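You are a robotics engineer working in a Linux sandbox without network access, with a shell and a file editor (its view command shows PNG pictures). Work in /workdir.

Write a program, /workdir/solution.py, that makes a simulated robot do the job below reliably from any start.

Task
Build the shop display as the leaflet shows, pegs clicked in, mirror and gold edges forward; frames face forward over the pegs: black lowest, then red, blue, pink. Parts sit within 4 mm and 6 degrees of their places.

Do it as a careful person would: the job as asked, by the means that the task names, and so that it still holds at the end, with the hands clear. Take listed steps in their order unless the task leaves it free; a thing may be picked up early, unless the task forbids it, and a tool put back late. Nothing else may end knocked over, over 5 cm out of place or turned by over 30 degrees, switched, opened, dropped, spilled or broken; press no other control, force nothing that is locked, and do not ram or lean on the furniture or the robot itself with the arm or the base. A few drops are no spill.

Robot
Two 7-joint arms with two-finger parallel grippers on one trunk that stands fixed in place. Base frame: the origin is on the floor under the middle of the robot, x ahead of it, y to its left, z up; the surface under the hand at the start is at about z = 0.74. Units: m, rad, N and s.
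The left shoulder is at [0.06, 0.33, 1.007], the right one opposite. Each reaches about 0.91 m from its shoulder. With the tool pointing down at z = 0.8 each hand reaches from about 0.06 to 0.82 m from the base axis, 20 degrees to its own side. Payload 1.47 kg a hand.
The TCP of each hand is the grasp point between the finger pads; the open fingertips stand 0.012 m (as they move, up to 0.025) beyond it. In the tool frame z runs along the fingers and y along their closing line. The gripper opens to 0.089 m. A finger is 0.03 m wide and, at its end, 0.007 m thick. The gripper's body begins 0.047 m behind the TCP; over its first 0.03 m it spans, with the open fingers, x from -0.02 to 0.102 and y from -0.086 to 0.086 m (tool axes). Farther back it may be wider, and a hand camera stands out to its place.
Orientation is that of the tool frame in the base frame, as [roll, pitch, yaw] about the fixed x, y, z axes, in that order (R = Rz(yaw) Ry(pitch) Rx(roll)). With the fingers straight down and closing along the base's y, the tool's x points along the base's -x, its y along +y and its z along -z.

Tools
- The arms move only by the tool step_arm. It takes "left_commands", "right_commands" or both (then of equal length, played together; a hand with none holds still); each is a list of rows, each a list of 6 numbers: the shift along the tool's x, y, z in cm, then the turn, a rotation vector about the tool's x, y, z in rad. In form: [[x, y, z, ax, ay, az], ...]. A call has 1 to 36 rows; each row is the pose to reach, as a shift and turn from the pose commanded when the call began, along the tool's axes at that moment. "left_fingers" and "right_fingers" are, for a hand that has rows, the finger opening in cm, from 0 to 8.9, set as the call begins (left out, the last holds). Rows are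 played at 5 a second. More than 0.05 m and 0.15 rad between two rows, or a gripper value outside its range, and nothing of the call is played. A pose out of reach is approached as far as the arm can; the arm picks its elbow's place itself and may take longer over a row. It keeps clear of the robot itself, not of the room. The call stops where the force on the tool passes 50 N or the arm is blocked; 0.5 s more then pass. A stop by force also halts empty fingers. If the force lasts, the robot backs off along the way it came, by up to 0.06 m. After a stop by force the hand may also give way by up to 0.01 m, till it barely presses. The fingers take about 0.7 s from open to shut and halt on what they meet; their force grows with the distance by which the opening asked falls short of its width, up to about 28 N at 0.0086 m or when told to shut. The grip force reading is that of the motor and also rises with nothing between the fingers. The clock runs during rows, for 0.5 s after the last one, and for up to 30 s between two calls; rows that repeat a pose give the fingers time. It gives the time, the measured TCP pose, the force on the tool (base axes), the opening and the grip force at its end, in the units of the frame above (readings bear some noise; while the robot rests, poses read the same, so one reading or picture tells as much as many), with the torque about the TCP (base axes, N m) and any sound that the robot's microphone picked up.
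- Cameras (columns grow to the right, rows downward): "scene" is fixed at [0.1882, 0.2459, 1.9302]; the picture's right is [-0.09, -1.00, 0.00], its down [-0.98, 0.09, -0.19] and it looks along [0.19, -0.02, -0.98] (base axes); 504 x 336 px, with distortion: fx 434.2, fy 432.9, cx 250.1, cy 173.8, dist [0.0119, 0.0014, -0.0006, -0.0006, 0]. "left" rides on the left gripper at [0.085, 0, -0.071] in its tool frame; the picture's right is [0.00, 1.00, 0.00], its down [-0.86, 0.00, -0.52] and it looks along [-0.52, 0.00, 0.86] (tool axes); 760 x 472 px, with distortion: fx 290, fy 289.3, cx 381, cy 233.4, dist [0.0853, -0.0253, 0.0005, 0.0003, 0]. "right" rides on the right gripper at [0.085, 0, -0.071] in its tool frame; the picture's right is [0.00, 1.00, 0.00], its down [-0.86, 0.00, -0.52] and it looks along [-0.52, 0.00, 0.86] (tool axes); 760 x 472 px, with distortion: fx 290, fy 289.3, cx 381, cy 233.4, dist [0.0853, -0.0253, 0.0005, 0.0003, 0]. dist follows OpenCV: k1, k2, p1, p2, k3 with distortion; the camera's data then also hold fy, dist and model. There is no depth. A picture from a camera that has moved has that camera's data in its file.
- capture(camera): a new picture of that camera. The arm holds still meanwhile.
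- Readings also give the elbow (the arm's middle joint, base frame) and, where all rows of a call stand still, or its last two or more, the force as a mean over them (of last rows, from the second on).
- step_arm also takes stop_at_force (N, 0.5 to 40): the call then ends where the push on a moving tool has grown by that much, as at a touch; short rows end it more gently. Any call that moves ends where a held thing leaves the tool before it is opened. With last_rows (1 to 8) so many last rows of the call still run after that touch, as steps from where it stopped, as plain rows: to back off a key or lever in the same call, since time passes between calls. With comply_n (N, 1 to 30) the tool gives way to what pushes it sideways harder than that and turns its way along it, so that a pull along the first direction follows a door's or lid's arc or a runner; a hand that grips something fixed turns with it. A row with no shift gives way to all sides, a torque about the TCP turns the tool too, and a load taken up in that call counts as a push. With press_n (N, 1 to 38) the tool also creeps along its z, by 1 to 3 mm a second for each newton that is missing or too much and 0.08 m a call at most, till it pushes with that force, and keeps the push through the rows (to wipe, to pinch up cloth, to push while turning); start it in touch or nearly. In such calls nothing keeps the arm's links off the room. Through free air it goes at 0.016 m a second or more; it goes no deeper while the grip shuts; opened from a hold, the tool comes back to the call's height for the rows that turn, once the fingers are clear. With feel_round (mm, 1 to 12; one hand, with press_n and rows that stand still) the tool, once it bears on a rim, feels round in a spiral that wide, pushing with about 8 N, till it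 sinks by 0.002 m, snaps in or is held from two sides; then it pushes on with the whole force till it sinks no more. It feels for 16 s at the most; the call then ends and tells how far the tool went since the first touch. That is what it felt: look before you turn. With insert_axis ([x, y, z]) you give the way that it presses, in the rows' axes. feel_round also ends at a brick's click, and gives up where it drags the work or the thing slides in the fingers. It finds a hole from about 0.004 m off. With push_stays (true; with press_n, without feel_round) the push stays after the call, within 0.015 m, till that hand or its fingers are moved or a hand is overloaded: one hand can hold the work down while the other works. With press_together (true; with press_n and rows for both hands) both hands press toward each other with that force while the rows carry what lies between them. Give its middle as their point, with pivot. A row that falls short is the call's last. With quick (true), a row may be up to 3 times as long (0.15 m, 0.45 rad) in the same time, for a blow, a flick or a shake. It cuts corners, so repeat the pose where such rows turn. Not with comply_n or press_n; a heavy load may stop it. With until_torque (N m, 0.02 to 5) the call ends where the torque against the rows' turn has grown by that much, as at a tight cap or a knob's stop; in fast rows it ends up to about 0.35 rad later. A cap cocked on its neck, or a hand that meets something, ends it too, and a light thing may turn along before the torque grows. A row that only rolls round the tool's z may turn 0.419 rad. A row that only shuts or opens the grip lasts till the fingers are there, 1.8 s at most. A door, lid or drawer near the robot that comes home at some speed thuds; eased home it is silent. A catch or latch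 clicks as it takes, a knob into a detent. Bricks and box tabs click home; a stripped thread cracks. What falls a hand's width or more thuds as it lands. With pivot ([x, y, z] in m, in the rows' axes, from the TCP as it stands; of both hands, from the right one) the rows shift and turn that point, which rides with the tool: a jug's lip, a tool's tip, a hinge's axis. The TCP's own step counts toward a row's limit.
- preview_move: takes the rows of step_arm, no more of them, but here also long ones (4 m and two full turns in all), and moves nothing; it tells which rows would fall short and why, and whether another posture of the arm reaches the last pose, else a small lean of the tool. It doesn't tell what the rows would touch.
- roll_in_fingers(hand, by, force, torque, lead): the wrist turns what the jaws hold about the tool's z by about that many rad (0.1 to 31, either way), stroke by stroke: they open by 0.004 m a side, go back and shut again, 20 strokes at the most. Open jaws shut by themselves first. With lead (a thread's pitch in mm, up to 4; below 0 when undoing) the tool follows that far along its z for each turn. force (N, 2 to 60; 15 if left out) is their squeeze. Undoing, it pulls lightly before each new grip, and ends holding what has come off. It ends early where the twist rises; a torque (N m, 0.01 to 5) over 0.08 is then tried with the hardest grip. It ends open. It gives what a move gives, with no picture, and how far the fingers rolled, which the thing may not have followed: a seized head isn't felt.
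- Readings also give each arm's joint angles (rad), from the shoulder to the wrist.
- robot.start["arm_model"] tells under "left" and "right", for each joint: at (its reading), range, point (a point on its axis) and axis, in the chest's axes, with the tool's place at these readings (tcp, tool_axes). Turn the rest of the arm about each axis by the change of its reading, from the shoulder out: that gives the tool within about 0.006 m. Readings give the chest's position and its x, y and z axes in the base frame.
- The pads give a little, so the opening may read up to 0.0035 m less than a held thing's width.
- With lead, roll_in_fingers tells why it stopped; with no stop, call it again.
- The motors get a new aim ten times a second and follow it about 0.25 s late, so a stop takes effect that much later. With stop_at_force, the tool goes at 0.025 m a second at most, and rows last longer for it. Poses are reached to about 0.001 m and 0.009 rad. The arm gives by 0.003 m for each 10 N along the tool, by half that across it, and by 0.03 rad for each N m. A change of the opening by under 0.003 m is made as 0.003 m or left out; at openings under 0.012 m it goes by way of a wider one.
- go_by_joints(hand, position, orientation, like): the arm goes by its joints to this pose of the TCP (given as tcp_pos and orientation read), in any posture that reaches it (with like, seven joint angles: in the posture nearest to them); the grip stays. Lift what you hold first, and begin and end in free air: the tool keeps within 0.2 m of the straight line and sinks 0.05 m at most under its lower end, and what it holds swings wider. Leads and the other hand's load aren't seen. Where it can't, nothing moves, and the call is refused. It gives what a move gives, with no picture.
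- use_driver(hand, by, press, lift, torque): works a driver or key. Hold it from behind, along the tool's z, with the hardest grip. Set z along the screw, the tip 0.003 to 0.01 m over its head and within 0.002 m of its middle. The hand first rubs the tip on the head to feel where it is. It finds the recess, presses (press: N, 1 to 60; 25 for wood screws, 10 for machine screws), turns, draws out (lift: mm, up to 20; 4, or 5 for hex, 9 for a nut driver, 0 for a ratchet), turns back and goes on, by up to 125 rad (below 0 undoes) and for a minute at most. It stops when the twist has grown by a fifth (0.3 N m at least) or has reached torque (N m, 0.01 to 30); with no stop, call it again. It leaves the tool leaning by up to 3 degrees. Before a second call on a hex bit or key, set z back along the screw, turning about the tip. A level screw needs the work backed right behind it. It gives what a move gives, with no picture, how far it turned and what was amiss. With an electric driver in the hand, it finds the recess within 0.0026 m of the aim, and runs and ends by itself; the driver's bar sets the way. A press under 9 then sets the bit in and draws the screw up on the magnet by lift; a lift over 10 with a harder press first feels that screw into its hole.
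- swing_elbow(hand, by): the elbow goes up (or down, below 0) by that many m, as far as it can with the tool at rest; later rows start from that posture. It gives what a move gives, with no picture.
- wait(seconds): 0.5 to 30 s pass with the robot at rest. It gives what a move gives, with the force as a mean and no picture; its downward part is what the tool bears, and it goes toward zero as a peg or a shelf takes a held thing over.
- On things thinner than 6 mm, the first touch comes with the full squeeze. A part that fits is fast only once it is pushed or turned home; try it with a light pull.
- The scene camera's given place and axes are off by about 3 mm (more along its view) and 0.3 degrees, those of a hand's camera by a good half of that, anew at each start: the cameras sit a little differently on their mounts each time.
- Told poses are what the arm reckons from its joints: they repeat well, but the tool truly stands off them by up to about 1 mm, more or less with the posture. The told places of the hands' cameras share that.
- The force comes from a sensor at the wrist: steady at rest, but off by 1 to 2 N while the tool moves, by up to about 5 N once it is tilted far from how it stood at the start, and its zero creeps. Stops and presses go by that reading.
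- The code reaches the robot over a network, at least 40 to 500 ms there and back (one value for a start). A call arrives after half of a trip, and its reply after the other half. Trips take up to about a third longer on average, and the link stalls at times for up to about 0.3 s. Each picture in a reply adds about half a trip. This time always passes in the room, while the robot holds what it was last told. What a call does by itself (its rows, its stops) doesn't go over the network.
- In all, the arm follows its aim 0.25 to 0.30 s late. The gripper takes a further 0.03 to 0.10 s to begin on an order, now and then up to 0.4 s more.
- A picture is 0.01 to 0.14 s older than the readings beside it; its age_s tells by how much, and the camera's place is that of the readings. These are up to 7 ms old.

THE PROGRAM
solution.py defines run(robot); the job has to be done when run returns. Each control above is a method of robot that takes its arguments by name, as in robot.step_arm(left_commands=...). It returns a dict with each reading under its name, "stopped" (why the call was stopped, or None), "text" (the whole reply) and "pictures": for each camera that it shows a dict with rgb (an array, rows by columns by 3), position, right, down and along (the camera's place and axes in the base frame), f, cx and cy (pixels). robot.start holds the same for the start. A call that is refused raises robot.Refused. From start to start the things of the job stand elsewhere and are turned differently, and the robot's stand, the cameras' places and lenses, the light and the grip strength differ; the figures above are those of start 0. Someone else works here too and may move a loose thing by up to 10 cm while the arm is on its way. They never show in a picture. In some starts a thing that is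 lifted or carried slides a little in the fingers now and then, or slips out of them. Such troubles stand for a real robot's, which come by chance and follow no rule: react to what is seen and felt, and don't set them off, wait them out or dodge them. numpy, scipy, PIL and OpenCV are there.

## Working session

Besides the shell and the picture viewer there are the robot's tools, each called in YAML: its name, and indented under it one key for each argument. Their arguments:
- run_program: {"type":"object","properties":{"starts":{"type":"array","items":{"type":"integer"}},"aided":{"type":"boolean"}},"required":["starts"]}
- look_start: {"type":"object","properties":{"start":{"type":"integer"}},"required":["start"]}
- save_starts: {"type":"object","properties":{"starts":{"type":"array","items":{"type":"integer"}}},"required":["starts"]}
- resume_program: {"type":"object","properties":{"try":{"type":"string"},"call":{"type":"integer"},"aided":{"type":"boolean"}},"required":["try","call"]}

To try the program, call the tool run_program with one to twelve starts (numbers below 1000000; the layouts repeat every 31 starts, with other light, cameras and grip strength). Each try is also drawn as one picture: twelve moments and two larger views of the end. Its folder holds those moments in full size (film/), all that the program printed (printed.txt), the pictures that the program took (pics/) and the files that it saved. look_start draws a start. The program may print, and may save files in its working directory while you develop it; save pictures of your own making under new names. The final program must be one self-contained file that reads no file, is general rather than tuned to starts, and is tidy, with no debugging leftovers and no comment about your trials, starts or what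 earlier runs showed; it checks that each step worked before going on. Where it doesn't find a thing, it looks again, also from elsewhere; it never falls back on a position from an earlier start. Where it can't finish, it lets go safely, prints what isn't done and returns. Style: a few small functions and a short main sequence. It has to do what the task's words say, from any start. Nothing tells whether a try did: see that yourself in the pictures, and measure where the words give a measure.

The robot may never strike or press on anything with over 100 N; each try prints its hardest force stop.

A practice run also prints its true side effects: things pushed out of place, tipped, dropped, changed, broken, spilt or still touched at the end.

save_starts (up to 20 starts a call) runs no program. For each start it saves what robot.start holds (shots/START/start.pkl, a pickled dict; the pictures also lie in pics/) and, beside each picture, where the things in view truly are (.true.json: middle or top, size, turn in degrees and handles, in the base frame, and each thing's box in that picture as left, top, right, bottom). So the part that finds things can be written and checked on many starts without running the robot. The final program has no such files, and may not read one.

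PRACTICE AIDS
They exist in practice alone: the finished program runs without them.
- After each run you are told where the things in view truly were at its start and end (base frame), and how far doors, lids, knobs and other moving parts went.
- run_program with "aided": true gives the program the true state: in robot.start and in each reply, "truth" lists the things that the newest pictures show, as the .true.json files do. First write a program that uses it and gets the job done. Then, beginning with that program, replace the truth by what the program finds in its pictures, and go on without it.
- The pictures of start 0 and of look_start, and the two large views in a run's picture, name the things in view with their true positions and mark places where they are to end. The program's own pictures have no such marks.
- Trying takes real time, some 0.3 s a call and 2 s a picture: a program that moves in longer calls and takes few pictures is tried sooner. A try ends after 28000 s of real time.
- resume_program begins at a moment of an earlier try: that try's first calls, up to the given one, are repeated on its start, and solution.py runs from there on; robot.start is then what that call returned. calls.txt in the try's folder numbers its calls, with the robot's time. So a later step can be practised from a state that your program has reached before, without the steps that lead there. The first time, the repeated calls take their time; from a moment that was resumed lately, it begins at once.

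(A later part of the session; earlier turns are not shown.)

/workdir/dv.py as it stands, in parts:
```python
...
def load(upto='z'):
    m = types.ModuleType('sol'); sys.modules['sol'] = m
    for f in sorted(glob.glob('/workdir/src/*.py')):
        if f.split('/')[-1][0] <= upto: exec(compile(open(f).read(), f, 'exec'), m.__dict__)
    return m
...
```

```bash
cd /workdir; cat dev/sv3.py; cat > /tmp/fl2.py <<'EOF'
import pickle,numpy as np,collections,sys
D=pickle.load(open(sys.argv[1],'rb')); across=np.arange(-8,8.01,0.2)
R=collections.defaultdict(list)
for name,call,dist,mmpx,way,g in D:
    if mmpx>0.62: continue
    white=np.median(g[np.abs(across)>5.5]); lo=g.min()
    w9=(g<0.9*white).sum()*0.2; w8=(g<0.85*white).sum()*0.2; w5=(g<(white+lo)/2).sum()*0.2
    R[name].append(f'{call}:{w9:.1f}/{w5:.1f}({mmpx:.2f})')
for n,v in R.items(): print(n,' '.join(v[:14]))
EOF
python /tmp/fl2.py /tmp/flipA.pkl | cut -c1-330
```

```text
import sys,os; sys.path.insert(0,'/workdir/dev')
from sv2 import *
os.chdir('/workdir')
for d in [d for a in sys.argv[1:] for d in sorted(glob.glob('runs/'+a))]:
    name=d.split('/')[-1]; s=int(name.split('start')[1])%31
    class R: start=pickle.load(open(f'/workdir/shots/{s}/start.pkl','rb'))
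    for tint in ((False,True) if os.environ.get('BOTH') else (True,)):
        r=Run(name); r.tint=tint; e=[e for e in r.ev if e['kind']=='find'][0]; V=[r.view(v) for v in e['views']]
        sh=[]; f0=S.find
        def f(*a): x=f0(*a); sh.append(x.share); return x
        S.find=f; S.RANDOM=np.random.default_rng(0); B=S.Bench(R); S.survey(B,V); S.find=f0; o=B.outline
        print(name,int(tint),f"x {o[:,0].min():.2f}..{o[:,0].max():.2f} y {o[:,1].min():.2f}..{o[:,1].max():.2f}",' '.join(f'{x*100:.0f}' for x in sh),report(s,B),flush=True)
031_64 59:5.8/5.0(0.20) 73:6.4/5.4(0.35) 73:6.2/5.4(0.33) 75:6.2/5.2(0.22) 122:6.0/5.4(0.34) 122:6.2/5.4(0.33) 124:6.0/5.4(0.22) 138:6.4/6.0(0.35) 141:6.4/5.6(0.34) 143:6.0/5.2(0.22) 213:6.2/5.4(0.37) 215:6.6/5.4(0.56) 217:6.2/5.4(0.42) 222:6.6/5.2(0.57)
031_69 150:6.2/5.4(0.36) 150:6.2/5.4(0.34) 152:6.0/5.4(0.23) 163:6.2/5.8(0.35) 166:6.0/5.2(0.36) 166:6.2/5.4(0.34) 168:6.0/5.4(0.23) 198:6.4/5.6(0.54) 217:6.2/5.4(0.36) 217:6.2/5.4(0.34) 219:6.2/5.2(0.23) 230:6.2/5.8(0.35) 233:6.2/5.4(0.36) 235:5.8/5.2(0.23)
031_76 68:6.4/5.4(0.36) 68:6.2/5.2(0.35) 70:6.0/5.4(0.24) 84:6.4/5.8(0.36) 87:6.4/5.4(0.36) 87:6.2/5.4(0.35) 89:6.2/5.4(0.24) 106:6.4/5.4(0.37) 106:6.2/5.4(0.35) 108:6.2/5.2(0.24) 122:6.2/5.8(0.35) 125:6.2/5.2(0.52) 127:6.2/5.2(0.35) 141:6.4/5.8(0.52)
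031_88 59:6.2/5.4(0.34) 59:6.2/5.2(0.32) 61:6.2/5.4(0.21) 72:6.2/5.8(0.34) 75:6.0/5.4(0.34) 75:6.2/5.4(0.33) 77:6.2/5.4(0.21) 96:6.0/5.4(0.34) 96:6.0/5.4(0.33) 98:5.8/5.4(0.21) 109:6.2/5.6(0.34) 112:6.4/5.2(0.50) 114:6.2/5.4(0.33) 128:6.6/5.8(0.50)
034_125 61:6.4/5.4(0.34) 61:6.2/5.4(0.32) 63:6.2/5.4(0.21) 77:6.2/5.8(0.34) 80:6.4/5.4(0.34) 80:6.0/5.2(0.32) 82:6.2/5.4(0.21) 96:6.2/5.6(0.33) 99:6.4/5.6(0.34) 99:6.2/5.4(0.32) 101:6.2/5.4(0.21) 112:6.2/5.8(0.34) 115:6.4/5.4(0.33) 117:6.0/5.4(0.21)
034_127 103:6.4/5.4(0.36) 103:6.2/5.4(0.34) 105:6.2/5.4(0.23) 119:6.2/5.8(0.36) 122:6.4/5.4(0.36) 122:6.4/5.4(0.34) 124:6.2/5.4(0.23) 138:6.2/5.8(0.36) 141:6.4/5.4(0.35) 141:6.2/5.4(0.34) 143:6.2/5.4(0.23) 157:6.4/5.6(0.35) 160:6.4/5.4(0.36) 162:6.0/5.2(0.23)
034_129 83:6.2/5.6(0.34) 83:6.2/5.4(0.32) 85:6.2/5.4(0.22) 99:6.2/5.6(0.34) 102:6.2/5.4(0.34) 102:6.2/5.4(0.33) 104:6.2/5.4(0.21) 115:6.2/5.4(0.34) 118:6.4/5.4(0.34) 118:6.2/5.4(0.33) 120:6.2/5.4(0.22) 134:6.2/5.6(0.34) 139:5.8/4.6(0.19)
034_132 216:6.4/5.4(0.34) 216:6.2/5.4(0.32) 218:6.2/5.6(0.22) 271:6.2/5.8(0.34) 274:6.4/5.4(0.35) 274:6.4/5.4(0.34) 276:6.2/5.6(0.22) 290:6.2/5.8(0.34) 293:6.4/5.4(0.35) 293:6.0/5.4(0.34) 295:6.2/5.6(0.22) 309:6.2/5.8(0.34) 312:6.2/5.2(0.35) 314:6.4/5.6(0.22)
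034_134 72:6.0/4.4(0.19) 86:6.4/5.4(0.34) 86:6.2/5.2(0.33) 88:5.8/5.4(0.22) 102:6.2/5.6(0.34) 105:6.4/5.4(0.34) 105:6.2/5.4(0.33) 107:6.2/5.2(0.22) 121:6.4/5.8(0.34) 124:6.0/5.4(0.34) 126:5.8/5.2(0.22) 151:6.2/5.6(0.23) 155:6.2/5.8(0.35)
034_136 74:5.8/5.2(0.19) 88:6.4/5.4(0.35) 88:6.2/5.2(0.33) 90:6.2/5.4(0.22) 101:6.4/5.8(0.35) 104:6.4/5.6(0.34) 104:6.2/5.2(0.32) 106:6.0/5.4(0.22) 120:6.4/5.8(0.34) 123:6.6/5.2(0.50) 125:6.4/5.4(0.34) 136:6.4/5.6(0.51)
034_140 81:6.2/5.4(0.35) 81:6.2/5.2(0.33) 83:6.2/5.4(0.22) 97:6.0/5.8(0.35) 100:6.4/5.6(0.35) 100:6.2/5.4(0.34) 102:6.2/5.6(0.22) 117:6.0/5.4(0.38) 120:6.4/5.2(0.51) 120:6.6/5.2(0.51) 122:6.2/5.4(0.34) 133:6.0/5.4(0.53) 153:6.0/5.2(0.20)
034_142 61:6.2/5.4(0.35) 61:6.2/5.4(0.33) 63:6.0/5.4(0.22) 77:6.2/5.6(0.34) 80:6.0/5.4(0.35) 80:6.2/5.4(0.33) 82:6.0/5.4(0.22) 96:6.2/5.8(0.35) 99:6.2/5.6(0.35) 99:6.2/5.4(0.33) 101:6.2/5.4(0.22) 112:6.2/5.6(0.34) 117:5.8/4.2(0.20)
034_144 69:6.4/5.4(0.34) 69:6.2/5.4(0.32) 71:6.2/5.4(0.22) 85:6.2/5.6(0.34) 88:6.4/5.4(0.34) 88:6.2/5.4(0.33) 90:6.2/5.4(0.21) 104:6.6/5.8(0.34) 109:5.8/5.0(0.19) 126:6.4/5.4(0.52) 128:6.2/5.4(0.35) 154:6.2/5.4(0.34) 182:6.2/5.6(0.34) 210:6.4/5.4(0.34)
034_150 72:6.4/5.4(0.35) 72:6.2/5.2(0.34) 74:6.2/5.4(0.23) 88:6.2/5.8(0.35) 91:6.4/5.2(0.35) 91:6.0/5.2(0.33) 93:6.2/5.4(0.23) 107:6.2/5.8(0.35) 110:6.4/5.4(0.36) 110:6.2/5.2(0.34) 112:6.2/5.4(0.23) 123:6.6/5.8(0.35) 126:7.0/5.2(0.51) 128:6.4/5.2(0.35)
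034_151 56:6.4/5.4(0.36) 56:6.2/5.2(0.34) 58:6.0/5.4(0.23) 72:6.4/5.8(0.36) 75:6.0/5.4(0.36) 75:6.2/5.4(0.34) 77:6.0/5.2(0.23) 88:6.4/5.8(0.35) 91:6.2/5.4(0.36) 91:6.2/5.2(0.34) 93:6.2/5.2(0.23) 107:6.2/5.6(0.36) 110:6.4/5.4(0.36) 112:6.2/5.2(0.23)
034_153 60:5.8/5.2(0.20) 74:6.4/5.8(0.35) 74:6.2/5.4(0.33) 76:6.2/5.4(0.23) 87:6.2/5.8(0.35) 90:6.4/5.4(0.35) 90:6.2/5.2(0.33) 92:6.2/5.4(0.22) 103:6.2/5.8(0.35) 106:6.4/5.6(0.35) 108:6.2/5.6(0.22) 119:6.2/5.6(0.35)
035_158 99:6.4/5.4(0.37) 99:6.0/5.2(0.36) 101:6.2/5.4(0.25) 115:6.2/5.8(0.38) 118:6.4/5.6(0.37) 118:6.2/5.4(0.36) 120:6.2/5.4(0.25) 131:6.0/5.6(0.37) 134:6.4/5.6(0.37) 134:6.2/5.4(0.36) 136:6.0/5.2(0.25) 147:6.2/5.8(0.38) 150:6.2/5.4(0.37) 152:6.2/5.2(0.25)
035_161 60:6.2/5.2(0.37) 60:6.4/5.4(0.35) 62:6.2/5.4(0.23) 81:6.2/5.4(0.17) 98:6.0/4.8(0.20) 115:6.4/5.4(0.35) 115:6.4/5.4(0.33) 117:6.0/5.4(0.23) 130:6.2/5.8(0.35) 133:6.4/5.4(0.35) 135:6.2/5.4(0.23) 146:6.2/5.6(0.35)
035_163 74:6.4/5.4(0.35) 74:6.4/5.2(0.33) 76:6.2/5.4(0.22) 89:6.2/5.6(0.35) 92:6.2/5.2(0.35) 92:6.2/5.2(0.34) 94:6.2/5.2(0.22) 108:6.2/5.8(0.35) 111:6.4/5.4(0.35) 111:6.2/5.4(0.34) 113:6.4/5.2(0.22) 124:6.2/5.6(0.34) 127:6.2/5.2(0.35) 129:6.2/5.4(0.23)
035_164 56:6.2/5.2(0.35) 56:6.0/5.4(0.33) 58:6.0/5.4(0.22) 69:6.2/5.8(0.35) 72:6.0/5.2(0.35) 72:6.2/5.2(0.33) 74:6.2/5.2(0.22) 88:6.2/5.8(0.34) 91:6.2/5.4(0.35) 91:6.2/5.2(0.34) 93:5.8/5.2(0.22) 107:6.2/5.8(0.34) 110:6.2/5.4(0.35) 112:6.0/5.2(0.22)
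035_168 85:6.2/5.4(0.34) 85:6.2/5.2(0.33) 87:5.8/5.2(0.22) 101:6.0/5.6(0.35) 104:6.4/5.6(0.35) 104:6.2/5.2(0.33) 106:5.8/5.2(0.22) 117:6.2/5.8(0.35) 120:6.0/5.4(0.35) 120:6.2/5.4(0.33) 122:6.2/5.4(0.22) 133:6.2/5.8(0.35) 136:6.0/5.4(0.35) 138:6.2/5.4(0.22)
035_171 75:6.2/5.2(0.37) 75:6.0/5.0(0.35) 77:6.2/5.4(0.24) 91:6.2/5.8(0.36) 94:6.4/5.4(0.37) 94:6.2/5.2(0.35) 96:6.2/5.2(0.24) 110:6.2/5.6(0.36) 113:6.4/5.2(0.53) 113:6.4/5.0(0.53) 115:6.2/5.2(0.36) 127:6.4/5.8(0.52) 145:6.6/5.0(0.53) 147:6.4/5.4(0.36)
035_172 60:6.4/5.4(0.34) 60:6.2/5.4(0.32) 62:6.2/5.4(0.21) 76:6.2/5.6(0.34) 79:6.2/5.4(0.34) 79:6.2/5.4(0.33) 81:6.2/5.4(0.21) 92:6.0/5.6(0.34) 95:6.2/5.2(0.34) 95:6.0/5.0(0.32) 97:6.0/5.4(0.21) 103:6.0/5.2(0.22) 111:6.2/5.8(0.35) 114:6.4/5.4(0.34)
035_176 56:6.2/5.2(0.34) 56:6.2/5.4(0.33) 58:6.0/5.2(0.22) 72:6.0/5.4(0.34) 75:6.4/5.4(0.35) 75:6.2/5.4(0.33) 77:6.2/5.4(0.22) 91:6.2/5.8(0.34) 94:6.4/5.4(0.34) 94:6.2/5.4(0.33) 96:6.0/5.4(0.22) 110:6.2/5.8(0.34) 113:6.0/5.2(0.34) 115:6.2/5.4(0.22)
035_178 82:6.2/5.2(0.36) 82:6.2/5.2(0.34) 84:6.0/5.4(0.22) 95:6.2/5.6(0.35) 98:6.0/5.4(0.35) 98:5.8/5.2(0.34) 100:6.0/5.2(0.23) 111:5.8/5.4(0.35) 114:6.2/5.4(0.35) 114:6.0/5.2(0.34) 116:5.8/5.2(0.22) 133:6.0/5.2(0.40) 135:7.2/5.2(0.40) 146:6.4/5.6(0.39)
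035_179 72:6.2/5.4(0.34) 72:6.2/5.4(0.32) 74:6.2/5.6(0.21) 85:6.4/5.8(0.34) 88:6.2/5.4(0.34) 88:6.2/5.4(0.32) 90:6.2/5.4(0.21) 104:6.2/5.8(0.34) 107:6.4/5.4(0.34) 107:6.2/5.4(0.32) 109:6.2/5.6(0.21) 123:6.4/5.6(0.34) 126:6.4/5.6(0.33) 128:6.0/5.4(0.21)
035_180 57:6.2/5.4(0.36) 57:6.2/5.4(0.35) 59:6.2/5.6(0.23) 70:6.2/5.6(0.35) 73:6.2/5.4(0.36) 73:6.2/5.4(0.34) 75:6.2/5.4(0.23) 86:6.2/5.8(0.36) 89:6.2/5.4(0.36) 89:6.2/5.2(0.34) 91:6.0/5.2(0.23) 108:7.2/5.4(0.38) 110:7.4/5.4(0.25) 121:7.0/6.2(0.38)
035_185 76:6.2/5.4(0.35) 76:6.2/5.4(0.33) 78:6.2/5.4(0.22) 96:6.2/5.2(0.45) 98:6.0/5.4(0.32) 112:6.6/5.8(0.44) 115:6.2/5.4(0.35) 115:6.2/5.2(0.33) 117:6.2/5.4(0.22) 131:6.2/5.8(0.35) 134:6.4/5.4(0.35) 134:6.2/5.2(0.33) 136:6.2/5.4(0.22) 147:6.2/5.8(0.35)
```

```bash
cd /workdir; cat > /tmp/fl3.py <<'EOF'
import pickle,numpy as np,collections,sys
np.set_printoptions(precision=2,suppress=True,linewidth=250)
D=pickle.load(open(sys.argv[1],'rb')); across=np.arange(-8,8.01,0.2)
rows=[]
for name,call,dist,mmpx,way,g in D:
    if mmpx>0.5: continue
    white=np.median(g[np.abs(across)>5.5])
    w=[(g<k*white).sum()*0.2 for k in (0.92,0.88,0.85)]
    rows.append((w[1],name,call,mmpx,way,w,g/white,white))
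rows.sort(key=lambda r:-r[0])
for r in rows[:12]+rows[200:202]: print(r[1],r[2],f'{r[3]:.2f}',r[4],np.array(r[5]),int(r[7]),' '.join(f'{x*100:.0f}' for x in r[6][16:32]),'|',' '.join(f'{x*100:.0f}' for x in r[6][49:65]))
print(np.percentile([r[0] for r in rows],[1,10,50,90,98,99]),len(rows))
EOF
python /tmp/fl3.py /tmp/flipA.pkl; cat /tmp/sv3.txt | cut -c1-200 | tail -n +5
```

```text
031_76 163 0.50 [-0.68  0.02  0.73] [11.  11.   7.2] 176 112 112 112 112 112 111 111 109 102 96 80 62 45 30 15 11 | 44 46 49 52 58 65 72 77 83 86 87 88 87 87 87 87
031_88 264 0.41 [ 0.3  -0.25  0.92] [11. 11. 11.] 108 60 60 60 61 61 62 64 64 61 58 55 53 52 51 48 41 | 4 5 10 24 46 76 103 117 124 127 128 128 129 129 130 133
035_180 110 0.25 [0.07 0.02 1.  ] [7.6 7.2 6.8] 185 100 100 100 100 99 98 96 91 87 85 84 80 67 48 29 17 | 13 13 13 13 18 32 53 72 80 81 84 90 97 99 99 99
035_180 108 0.38 [0.05 0.01 1.  ] [7.4 7.  6.6] 207 100 100 100 99 98 96 92 89 87 84 80 71 52 35 21 14 | 13 13 14 19 27 43 60 73 85 88 91 94 97 98 99 99
031_64 250 0.43 [-0.14 -0.01  0.99] [6.6 6.6 6.2] 199 102 102 102 101 101 101 100 96 88 78 62 47 38 29 27 26 | 27 30 35 42 51 65 80 88 95 98 99 99 99 99 99 99
035_180 121 0.38 [0.04 0.03 1.  ] [7.  6.6 6.6] 234 100 100 100 99 98 97 96 95 92 89 75 58 48 39 43 47 | 53 52 50 47 45 45 47 53 61 75 90 95 100 100 100 100
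031_64 138 0.35 [-0.07  0.    1.  ] [6.4 6.4 6.4] 226 101 100 100 100 100 100 98 95 83 68 51 43 40 44 48 53 | 54 51 49 46 49 62 76 93 98 101 100 100 100 100 100 100
031_76 87 0.36 [-0.07 -0.01  1.  ] [6.4 6.4 6. ] 201 100 101 101 101 101 101 101 100 98 88 74 54 36 26 19 18 | 15 17 21 30 43 59 76 88 97 100 101 101 101 101 101 101
031_76 210 0.43 [-0.49  0.09  0.87] [6.6 6.4 6.2] 196 99 99 99 99 99 99 98 96 90 78 62 43 27 15 9 7 | 42 43 45 49 56 65 77 87 93 98 100 100 100 100 100 100
031_88 128 0.50 [0.18 0.   0.98] [6.6 6.4 6.2] 225 100 100 100 100 100 100 100 95 90 80 65 49 46 45 47 52 | 61 61 59 58 62 67 75 86 97 99 100 101 100 100 100 100
034_125 80 0.34 [-0.04  0.    1.  ] [6.4 6.4 6.2] 233 100 100 100 100 100 100 100 98 94 82 65 45 32 23 21 20 | 16 16 21 30 45 61 74 85 93 97 99 99 99 99 99 99
034_125 99 0.34 [-0.04  0.01  1.  ] [6.4 6.4 6. ] 211 100 100 100 100 100 100 100 99 97 86 72 52 36 24 21 19 | 13 14 17 24 37 54 71 87 94 99 100 100 100 100 100 100
035_171 147 0.36 [-0.24  0.    0.97] [6.4 6.2 6.2] 238 100 100 100 100 100 100 99 97 90 81 67 53 40 31 27 24 | 36 40 43 48 59 71 84 93 98 99 100 100 100 100 100 100
035_172 60 0.32 [-0.04 -0.51  0.86] [6.4 6.2 6. ] 249 100 100 100 100 100 100 100 99 95 85 71 52 34 21 14 11 | 13 16 26 37 53 68 82 90 97 99 100 100 100 100 100 100
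[5.8  6.   6.2  6.4  6.4  6.61] 398
035_start168 1 x 0.34..1.07 y -0.55..0.84 73 75 78 75 71 45 65 45 44 45 87 88 57 67 63 58 66 0 64 0 64 0 66 0 
035_start171 1 x 0.44..1.12 y -0.54..0.84 73 76 70 66 71 51 64 50 51 85 87 60 63 71 64 70 0 70 0 72 0 60 0 
035_start172 1 x 0.23..0.96 y -0.54..0.84 71 75 71 71 57 53 56 57 54 57 57 54 56 75 0 57 70 69 60 78 0 71 0 64 0 65 0 
035_start176 1 x 0.23..0.96 y -0.55..0.84 69 70 67 73 70 52 61 51 51 75 76 47 65 54 56 65 0 59 0 57 0 52 0 
035_start178 1 x 0.28..1.01 y -0.50..0.89 79 73 77 75 65 48 63 47 48 47 83 85 55 66 63 67 75 0 79 0 64 0 70 0 
035_start179 1 x 0.28..1.01 y -0.40..1.00 75 75 75 79 74 34 62 35 36 34 82 18 66 72 64 75 61 0 66 0 70 0 65 0 
035_start180 1 x 0.34..1.07 y -0.44..0.94 74 76 76 78 70 42 64 42 42 42 91 0 61 62 57 65 68 0 68 0 62 0 72 0 
```

```bash
cd /workdir; cat > /tmp/fl4.py <<'EOF'
import pickle,numpy as np,collections,sys
np.set_printoptions(precision=2,suppress=True,linewidth=250)
D=pickle.load(open(sys.argv[1],'rb')); across=np.arange(-8,8.01,0.2)
rows=[]
for name,call,dist,mmpx,way,g in D:
    a,b=g[across<-5.5].mean(),g[across>5.5].mean()
    if mmpx>0.6 or abs(a/b-1)>0.05: continue
    w=(g<0.93*min(a,b)).sum()*0.2
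    rows.append((w-1.5*mmpx,name,call,mmpx,way,w,min(a,b)))
rows.sort(key=lambda r:-r[0])
for r in rows[:14]: print(f'{r[0]:.2f}',r[1],r[2],f'{r[3]:.2f}',r[4],round(r[5],1),int(r[6]))
print(np.percentile([r[0] for r in rows],[0,1,10,50,90,98,99]),len(rows))
for lo,hi in ((0,.27),(.27,.42),(.42,.6)): print(lo,np.percentile([r[5] for r in rows if lo<r[3]<=hi],[1,10,50,90,97]))
EOF
python /tmp/fl4.py /tmp/flipA.pkl; OMP_NUM_THREADS=1 timeout 400 python dev/flip.py /tmp/flipB.pkl '026_*' '028_start49' '028_start52' '029_start47' '032_*'; python /tmp/fl4.py /tmp/flipB.pkl
```

```text
7.22 035_180 110 0.25 [0.07 0.02 1.  ] 7.6 184
7.03 035_180 108 0.38 [0.05 0.01 1.  ] 7.6 207
6.64 035_180 121 0.38 [0.04 0.03 1.  ] 7.2 234
6.29 035_172 60 0.34 [-0.04  0.01  1.  ] 6.8 210
6.27 034_150 72 0.35 [-0.06  0.    1.  ] 6.8 208
6.23 034_150 126 0.51 [ 0.18 -0.    0.98] 7.0 197
6.16 031_64 215 0.56 [ 0.15 -0.01  0.99] 7.0 231
6.15 031_64 268 0.56 [ 0.17 -0.01  0.98] 7.0 238
6.11 035_172 79 0.33 [-0.03 -0.51  0.86] 6.6 236
6.09 034_144 104 0.34 [-0.05 -0.    1.  ] 6.6 203
6.09 035_163 92 0.34 [-0.04 -0.51  0.86] 6.6 214
6.09 034_136 125 0.34 [ 0.27 -0.01  0.96] 6.6 223
6.09 034_129 83 0.34 [-0.04  0.01  1.  ] 6.6 179
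6.09 034_132 216 0.34 [-0.03  0.01  1.  ] 6.6 229
[5.4  5.47 5.67 5.86 6.01 6.13 6.27] 377
0 [5.8 6.  6.2 6.2 6.2]
0.27 [6.  6.2 6.4 6.6 6.6]
0.42 [6.2  6.4  6.6  6.84 7.  ]
285
6.08 032_96 481 0.35 [-0.06 -0.01  1.  ] 6.6 222
6.08 032_95 143 0.35 [-0.06  0.    1.  ] 6.6 235
6.08 032_95 92 0.35 [-0.05  0.    1.  ] 6.6 190
6.07 032_95 127 0.35 [-0.05  0.01  1.  ] 6.6 209
6.07 032_95 108 0.35 [-0.05  0.    1.  ] 6.6 207
6.07 032_100 136 0.35 [-0.05  0.02  1.  ] 6.6 228
6.07 032_100 171 0.35 [-0.05 -0.    1.  ] 6.6 202
6.07 032_115 84 0.35 [-0.05  0.02  1.  ] 6.6 227
6.07 032_115 132 0.35 [-0.06  0.02  1.  ] 6.6 245
6.06 032_93 111 0.36 [-0.06 -0.01  1.  ] 6.6 226
6.05 032_97 76 0.37 [-0.06  0.01  1.  ] 6.6 201
6.05 032_107 68 0.37 [-0.08  0.02  1.  ] 6.6 229
5.91 032_96 446 0.33 [-0.04 -0.52  0.86] 6.4 237
5.90 032_104 142 0.33 [-0.04 -0.01  1.  ] 6.4 223
[5.45 5.49 5.66 5.85 5.9  6.08 6.08] 140
0 [5.86 6.   6.2  6.2  6.2 ]
0.27 [6.  6.2 6.4 6.6 6.6]
0.42 [6.41 6.48 6.6  6.6  6.6 ]
```

```bash
cd /workdir; cat src/f_plans.py | sed -n 1,175p; cat dev/dry2.py
```

```text
# ---------------------------------------------------------------- choosing hands and grasps

HOVER = 0.05
HANDOVER_COST, ASIDE_COST = 7, 5


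@dataclass
class Hold:
    arm: Arm
    grasp: np.void


@dataclass
class Plan:
    """How a thing is picked, and either where it is put aside or how it gets to its seat."""
    cost: float = math.inf
    first: Hold = None
    spot: np.ndarray = None
    twin: np.ndarray = None
    second: Hold = None
    meeting: np.ndarray = None


def way_out(tools):
    """The steepest way up along the pads."""
    return unit(Z - tools[..., 2:3, 1] * tools[..., :3, 1] - 0.02 * tools[..., :3, 2])


def hold_costs(arms, places, grasps, taking, obstacles, depth=0):
    """By arm, place and grasp: the cost of taking a part there or leaving it, sunk so deep (mm); infinite where the hand can't."""
    tools = (places[:, None] @ grasps['entry' if taking else 'tool']).reshape(-1, 4, 4)
    hands = moved(grasps['taking' if taking else 'leaving'], places[:, None]).reshape(-1, *GRASP['taking'].shape)
    lowest = hands['pose'][..., 2, 3] - (np.abs(hands['pose'][..., 2, :3]) * hands['half']).sum(-1)
    live, gaps, ways = np.flatnonzero(lowest.min(1) > TABLE + 0.5 * MM), np.full(len(tools), 6 * MM), way_out(tools)
    for rise in (0, 0.008, 0.018, 0.032, HOVER):
        if len(live):
            gaps[live] = np.minimum(gaps[live], clearance(moved(hands[live], pose(rise * ways[live])), obstacles, 6 * MM))
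            live = live[gaps[live] > 0.5 * MM]
    costs = np.full((len(arms), len(tools)), math.inf)
    for row, arm in zip(costs, arms if len(live) else ()):
        joints, reached = arm.chain.solve(tools[live])
        above, reached_above = arm.chain.solve(pose(max(HOVER, (depth + 32) * MM) * ways[live]) @ tools[live])
        reached &= reached_above & (np.abs(above - joints).max(1) < 0.8) & (np.abs(above[:, 6]) < arm.chain.high[6] - 0.07)
        reached &= clearance(arm.chain.links(joints), joined([TOP, BASES, obstacles]), MM) > 0
        row[live[reached]] = (np.maximum(strain(joints), strain(above)) + 3 * (1 - gaps[live] / (6 * MM)) ** 2)[reached]
    return costs.reshape(len(arms), len(places), len(grasps)) + grasps['cost']


def cheapest(costs, count):
    """The indices of the lowest finite costs."""
    order = np.argsort(costs, axis=None)[:count]
    return list(zip(*np.unravel_index(order[np.isfinite(costs.ravel()[order])], costs.shape)))


class Seating:
    """For each arm and grasp: what it costs to get the held part into its seat, if need be by the other hand."""

    def __init__(self, bench, seat, site, obstacles):
        self.grasps, twins = seat.kind.grasps, seat.kind.twins
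        costs = hold_costs(bench.arms, site @ seat.at @ twins, self.grasps, False, obstacles, seat.kind.depth) + seat.shunned[:, None]
        self.twins, self.direct = twins[costs.argmin(1)], costs.min(1)
        self.costs, self.takers = self.direct.copy(), np.full(self.direct.shape, -1)
        square = np.abs(self.grasps['entry'] - self.grasps['tool']).max((1, 2)) < 1e-6
        for hand, taker in cheapest(np.where(square, self.direct, math.inf), 24):
            gaps = clearance(self.grasps['leaving'], self.grasps['taking'][taker], 6 * MM)
            apart = self.grasps['tool'][:, :3, 2] @ self.grasps['tool'][taker, :3, 2] < 0.4
            costs = HANDOVER_COST + self.direct[hand, taker] + self.grasps['cost'] + 3 * (1 - gaps / (6 * MM)) ** 2
            better = apart & (gaps > 0.9 * MM) & (costs < self.costs[1 - hand])
            self.costs[1 - hand, better], self.takers[1 - hand, better] = costs[better], taker


def meeting_place(bench, thing, first, second):
    """A low pose of the part, over a clear piece of the bench, in which both hands can hold it; or None."""
    count, holds = 400, (first, second)
    backs = [-hold.grasp['tool'][:3, 2] for hold in holds]
    across = unit(backs[0] - backs[1]) * first.arm.sign
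    up = unit(np.cross(np.cross(across, backs[0] + backs[1] + 0.01 * first.grasp['tool'][:3, 0]), across))
    upright = inverse(pose_of(np.cross(across, up), across, up, thing.kind.shape.centre))
    places = pose(RANDOM.uniform((0.33, -0.25, 0.79), (0.62, 0.25, 1.08), (count, 3)), RANDOM.normal(size=(count, 3)) * 0.35) @ upright
    obstacles, centres = joined([TOP, bench.boxes(thing), BASES]), place(places, thing.kind.shape.centre)
    below = moved(box('grey', 50, 50, (0, 100)), pose(centres * (1, 1, 0) + TABLE * Z))
    costs = 12 * centres[:, 2] - 30 * clearance(below, obstacles[1:], 0.06) + 30 * np.maximum(0, 0.15 - within(bench.outline, centres))
    costs[clearance(moved(thing.kind.shape.boxes, places), obstacles) < 0.025] = math.inf
    links = []
    for hold in holds:
        tools = places @ hold.grasp['tool']
        for back in (HOVER, 0):
            joints, reached = hold.arm.chain.solve(tools @ pose(-back * Z))
            bodies = np.hstack([moved(hold.grasp['taking'], pose(-back * tools[:, :3, 2]) @ places), hold.arm.chain.links(joints)])
            costs += np.where(reached & (clearance(bodies, obstacles) > 0.025), strain(joints, 1) / 2, math.inf)
        links.append(hold.arm.chain.links(joints, 0))
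    return next((places[k] for k, in cheapest(costs, 30) if clearance(links[0][[k]], links[1][k])[0] > 0.02), None)


def plan_seating(bench, thing, picks, seating):
    for hand, grasp in cheapest(picks + seating.costs, 4):
        first, taker = Hold(bench.arms[hand], seating.grasps[grasp]), seating.takers[hand, grasp]
        plan = Plan((picks + seating.costs)[hand, grasp], first, twin=seating.twins[hand, grasp])
        if taker >= 0:
            plan.second, plan.twin = Hold(bench.arms[1 - hand], seating.grasps[taker]), seating.twins[1 - hand, taker]
            plan.meeting = meeting_place(bench, thing, first, plan.second)
        if taker < 0 or plan.meeting is not None:
            return plan
    return Plan()


def free_spots(bench, thing, resting, obstacles, count):
    """Poses like the resting one on clear pieces of the bench, away from its edge."""
    hull, tries = thing.kind.hull, 25 * count
    at = RANDOM.uniform(np.r_[bench.outline.min(0), 0], (0.78, bench.outline[:, 1].max(), 0), (tries, 3))
    spots = pose(at, np.outer(RANDOM.uniform(0, 2 * math.pi, tries), Z)) @ pose(-resting[:3, 3] * (1, 1, 0)) @ resting
    spots = spots[within(bench.outline, place(spots, corners(hull)[0])).min(1) > 0.035]
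    return spots[clearance(moved(hull, spots), obstacles) > 0.025][:count]


def plan_resting(bench, thing, picks, seating, later, resting):
    now, grasps = bench.boxes(thing), thing.kind.grasps
    firsts = np.unique([grasp for row in picks for grasp, in cheapest(row, 8)])
    spots = free_spots(bench, thing, resting, joined([now, later]), 160)
    if not len(firsts) or not len(spots):
        return Plan()
    puts = hold_costs(bench.arms, spots, grasps[firsts], False, now) + picks[:, None, firsts]
    keep = [k for k, in cheapest(puts.min((0, 2)) + 3 * RANDOM.random(len(spots)), 70)]
    from_above = grasps['entry'][:, :3, 2] @ resting[2, :3] < -0.2
    seconds = np.unique([grasp for row in seating.costs for grasp, in cheapest(np.where(from_above, row, math.inf), 14)])
    if not keep or not len(seconds):
        return Plan()
    onward = (hold_costs(bench.arms, spots[keep], grasps[seconds], True, later) + seating.costs[:, None, seconds]).min((0, 2))
    edge = 20 * np.maximum(0, 0.12 - within(bench.outline, spots[keep, :3, 3]))
    costs = ASIDE_COST + puts[:, keep] + (onward + edge + length((spots[keep] - thing.pose)[:, :2, 3]))[:, None]
    for hand, spot, grasp in cheapest(costs, 1):
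        return Plan(costs[hand, spot, grasp], Hold(bench.arms[hand], grasps[firsts[grasp]]), spots[keep[spot]])
    return Plan()


def plan_aside(bench, thing, picks, seating, later):
    """Puts a thing where it can be taken to its seat from, with the later obstacles round it."""
    rests = thing.kind.resting[list({0, thing.kind.nearest_rest(thing.pose)})]
    return min((plan_resting(bench, thing, picks, seating, later, resting) for resting in rests), key=lambda plan: plan.cost)


def pick_costs(bench, thing, obstacles):
    return hold_costs(bench.arms, thing.pose[None], thing.kind.grasps, True, obstacles)[:, 0] + thing.shunned


def best_plan(bench, thing, seating):
    obstacles = bench.boxes(thing)
    picks = pick_costs(bench, thing, obstacles)
    plan = plan_seating(bench, thing, picks, seating)
    if plan.cost > picks.min() + ASIDE_COST + seating.costs.min() + 2:
        plan = min(plan, plan_aside(bench, thing, picks, seating, obstacles), key=lambda each: each.cost)
    return plan


def fingertips_at(points):
    """Poses of the shut hand, turned at random, with the lowest corner of its fingertips at each of these points."""
    tools = random_turns(len(points), 0.9)
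    tips = corners(moved(fingers(0), tools)).reshape(len(points), -1, 3)
    return pose(points - tips[np.arange(len(points)), tips[..., 2].argmin(1)]) @ tools


def clear_shifts(bench, thing):
    """Shifts of a part along its own or the plinth's axes that take it to where it can be picked, best first."""
    around, ways = bench.boxes(thing), np.r_[thing.pose[:3, :3].T, bench.plinth.pose[:3, :2].T] * (1, 1, 0)
    shifts = (np.linspace(-0.25, 0.25, 26)[:, None, None] * unit(ways[length(ways) > 0.75])).reshape(-1, 3)
    sweeps = moved(thing.kind.shape.boxes, pose(np.linspace(0, shifts, 10).swapaxes(0, 1)) @ raised(thing.pose, 2 * MM))
    overlaps = -clearance(sweeps.reshape(len(shifts), -1), around, 0) / MM
    free = (overlaps < 5) & (within(bench.outline, thing.centre() + shifts) > 0.06)
    costs = overlaps + 10 * length(shifts) + (15 if thing.on_rails() else -15) * np.abs(shifts @ thing.pose[:3, 0]) + RANDOM.random(len(shifts))
    lying = thing.pose if thing.on_rails() else levelled(thing.kind.shape, thing.pose, thing.kind.resting[thing.kind.nearest_rest(thing.pose)])
    if free.any():
        costs[free] += hold_costs(bench.arms, pose(shifts[free]) @ lying, thing.kind.grasps, True, around).min((0, 2))
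    return [shifts[end] for end, in cheapest(np.where(free, costs, math.inf), 10)]
# mock recovery: python dev/dry2.py RUN:call | index | a-b/step
import sys; sys.path.insert(0,'/workdir'); sys.path.insert(0,'/workdir/dev')
A=sys.argv[1:]; sys.argv=['x']
import dry; from dry import *
import rp; rp.S=S
import fe; fe.S=S
for n in ('take_past',):
    f=getattr(S,n); setattr(S,n,(lambda f:lambda *a:(LOG.append('PAST:'+a[2].kind.name[:3]),f(*a))[1])(f))
def seek(B,t):
    LOG.append('seek'); t.lost=False
    rest=t.kind.resting[t.kind.nearest_rest(t.pose)]
    if getattr(t,'was',None) is not None and S.offset(t.pose,t.was)[0]>0.01 and not t.on_rails(): t.pose=S.untwisted(t.kind.shape,S.levelled(t.kind.shape,t.pose,rest))
    t.was=t.pose
S.seek=seek
def go(B,t,label):
    m=Mock(B); LOG.clear(); t0=time.time()
    for a in B.arms:
        a.robot=m; a.held=None; a.aim=a.pose=a.rest(); a.joints=a.chain.solve(a.aim[None])[0][0]; m.state[a.side]=[a.aim.copy(),a.joints.copy(),0.089]; a.width=0.089
    t.was=t.pose; t.lost=False
    try:
        for seat in B.seats[1:]:
            if t in [s.thing for s in B.seats]: break
            if not seat.thing: S.fill(B,seat)
        ok='OK  '
    except S.Trouble as e: ok='FAIL'
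    except Exception: traceback.print_exc(); ok='ERR '
    line=' '.join(LOG).replace('the hands can not get at the','noget')
    for _ in range(3): line=re.sub(r'((?:\S+ ){1,12}?)\1+',lambda m:m[1]+'*'+str(len(m[0])//len(m[1]))+' ',line)
    print(ok,label,t.kind.name,line[:300],f'robot {m.t:.0f}s cpu {time.time()-t0:.0f}s',flush=True)
for a in A:
    if ':' in a:
        n,c=a.split(':'); B=rp.Run(n).bench(int(c),'bring'); go(B,[t for t in B.loose() if t.fallen][0],a)
    else:
        ids=range(*map(int,re.split('[-/]',a))) if '-' in a else [int(a)]
        for i in ids:
            if i<len(fe.F): B,t=fe.case(i); c=(t.centre()*1000).round(); go(B,t,f'{i} {c}')
```

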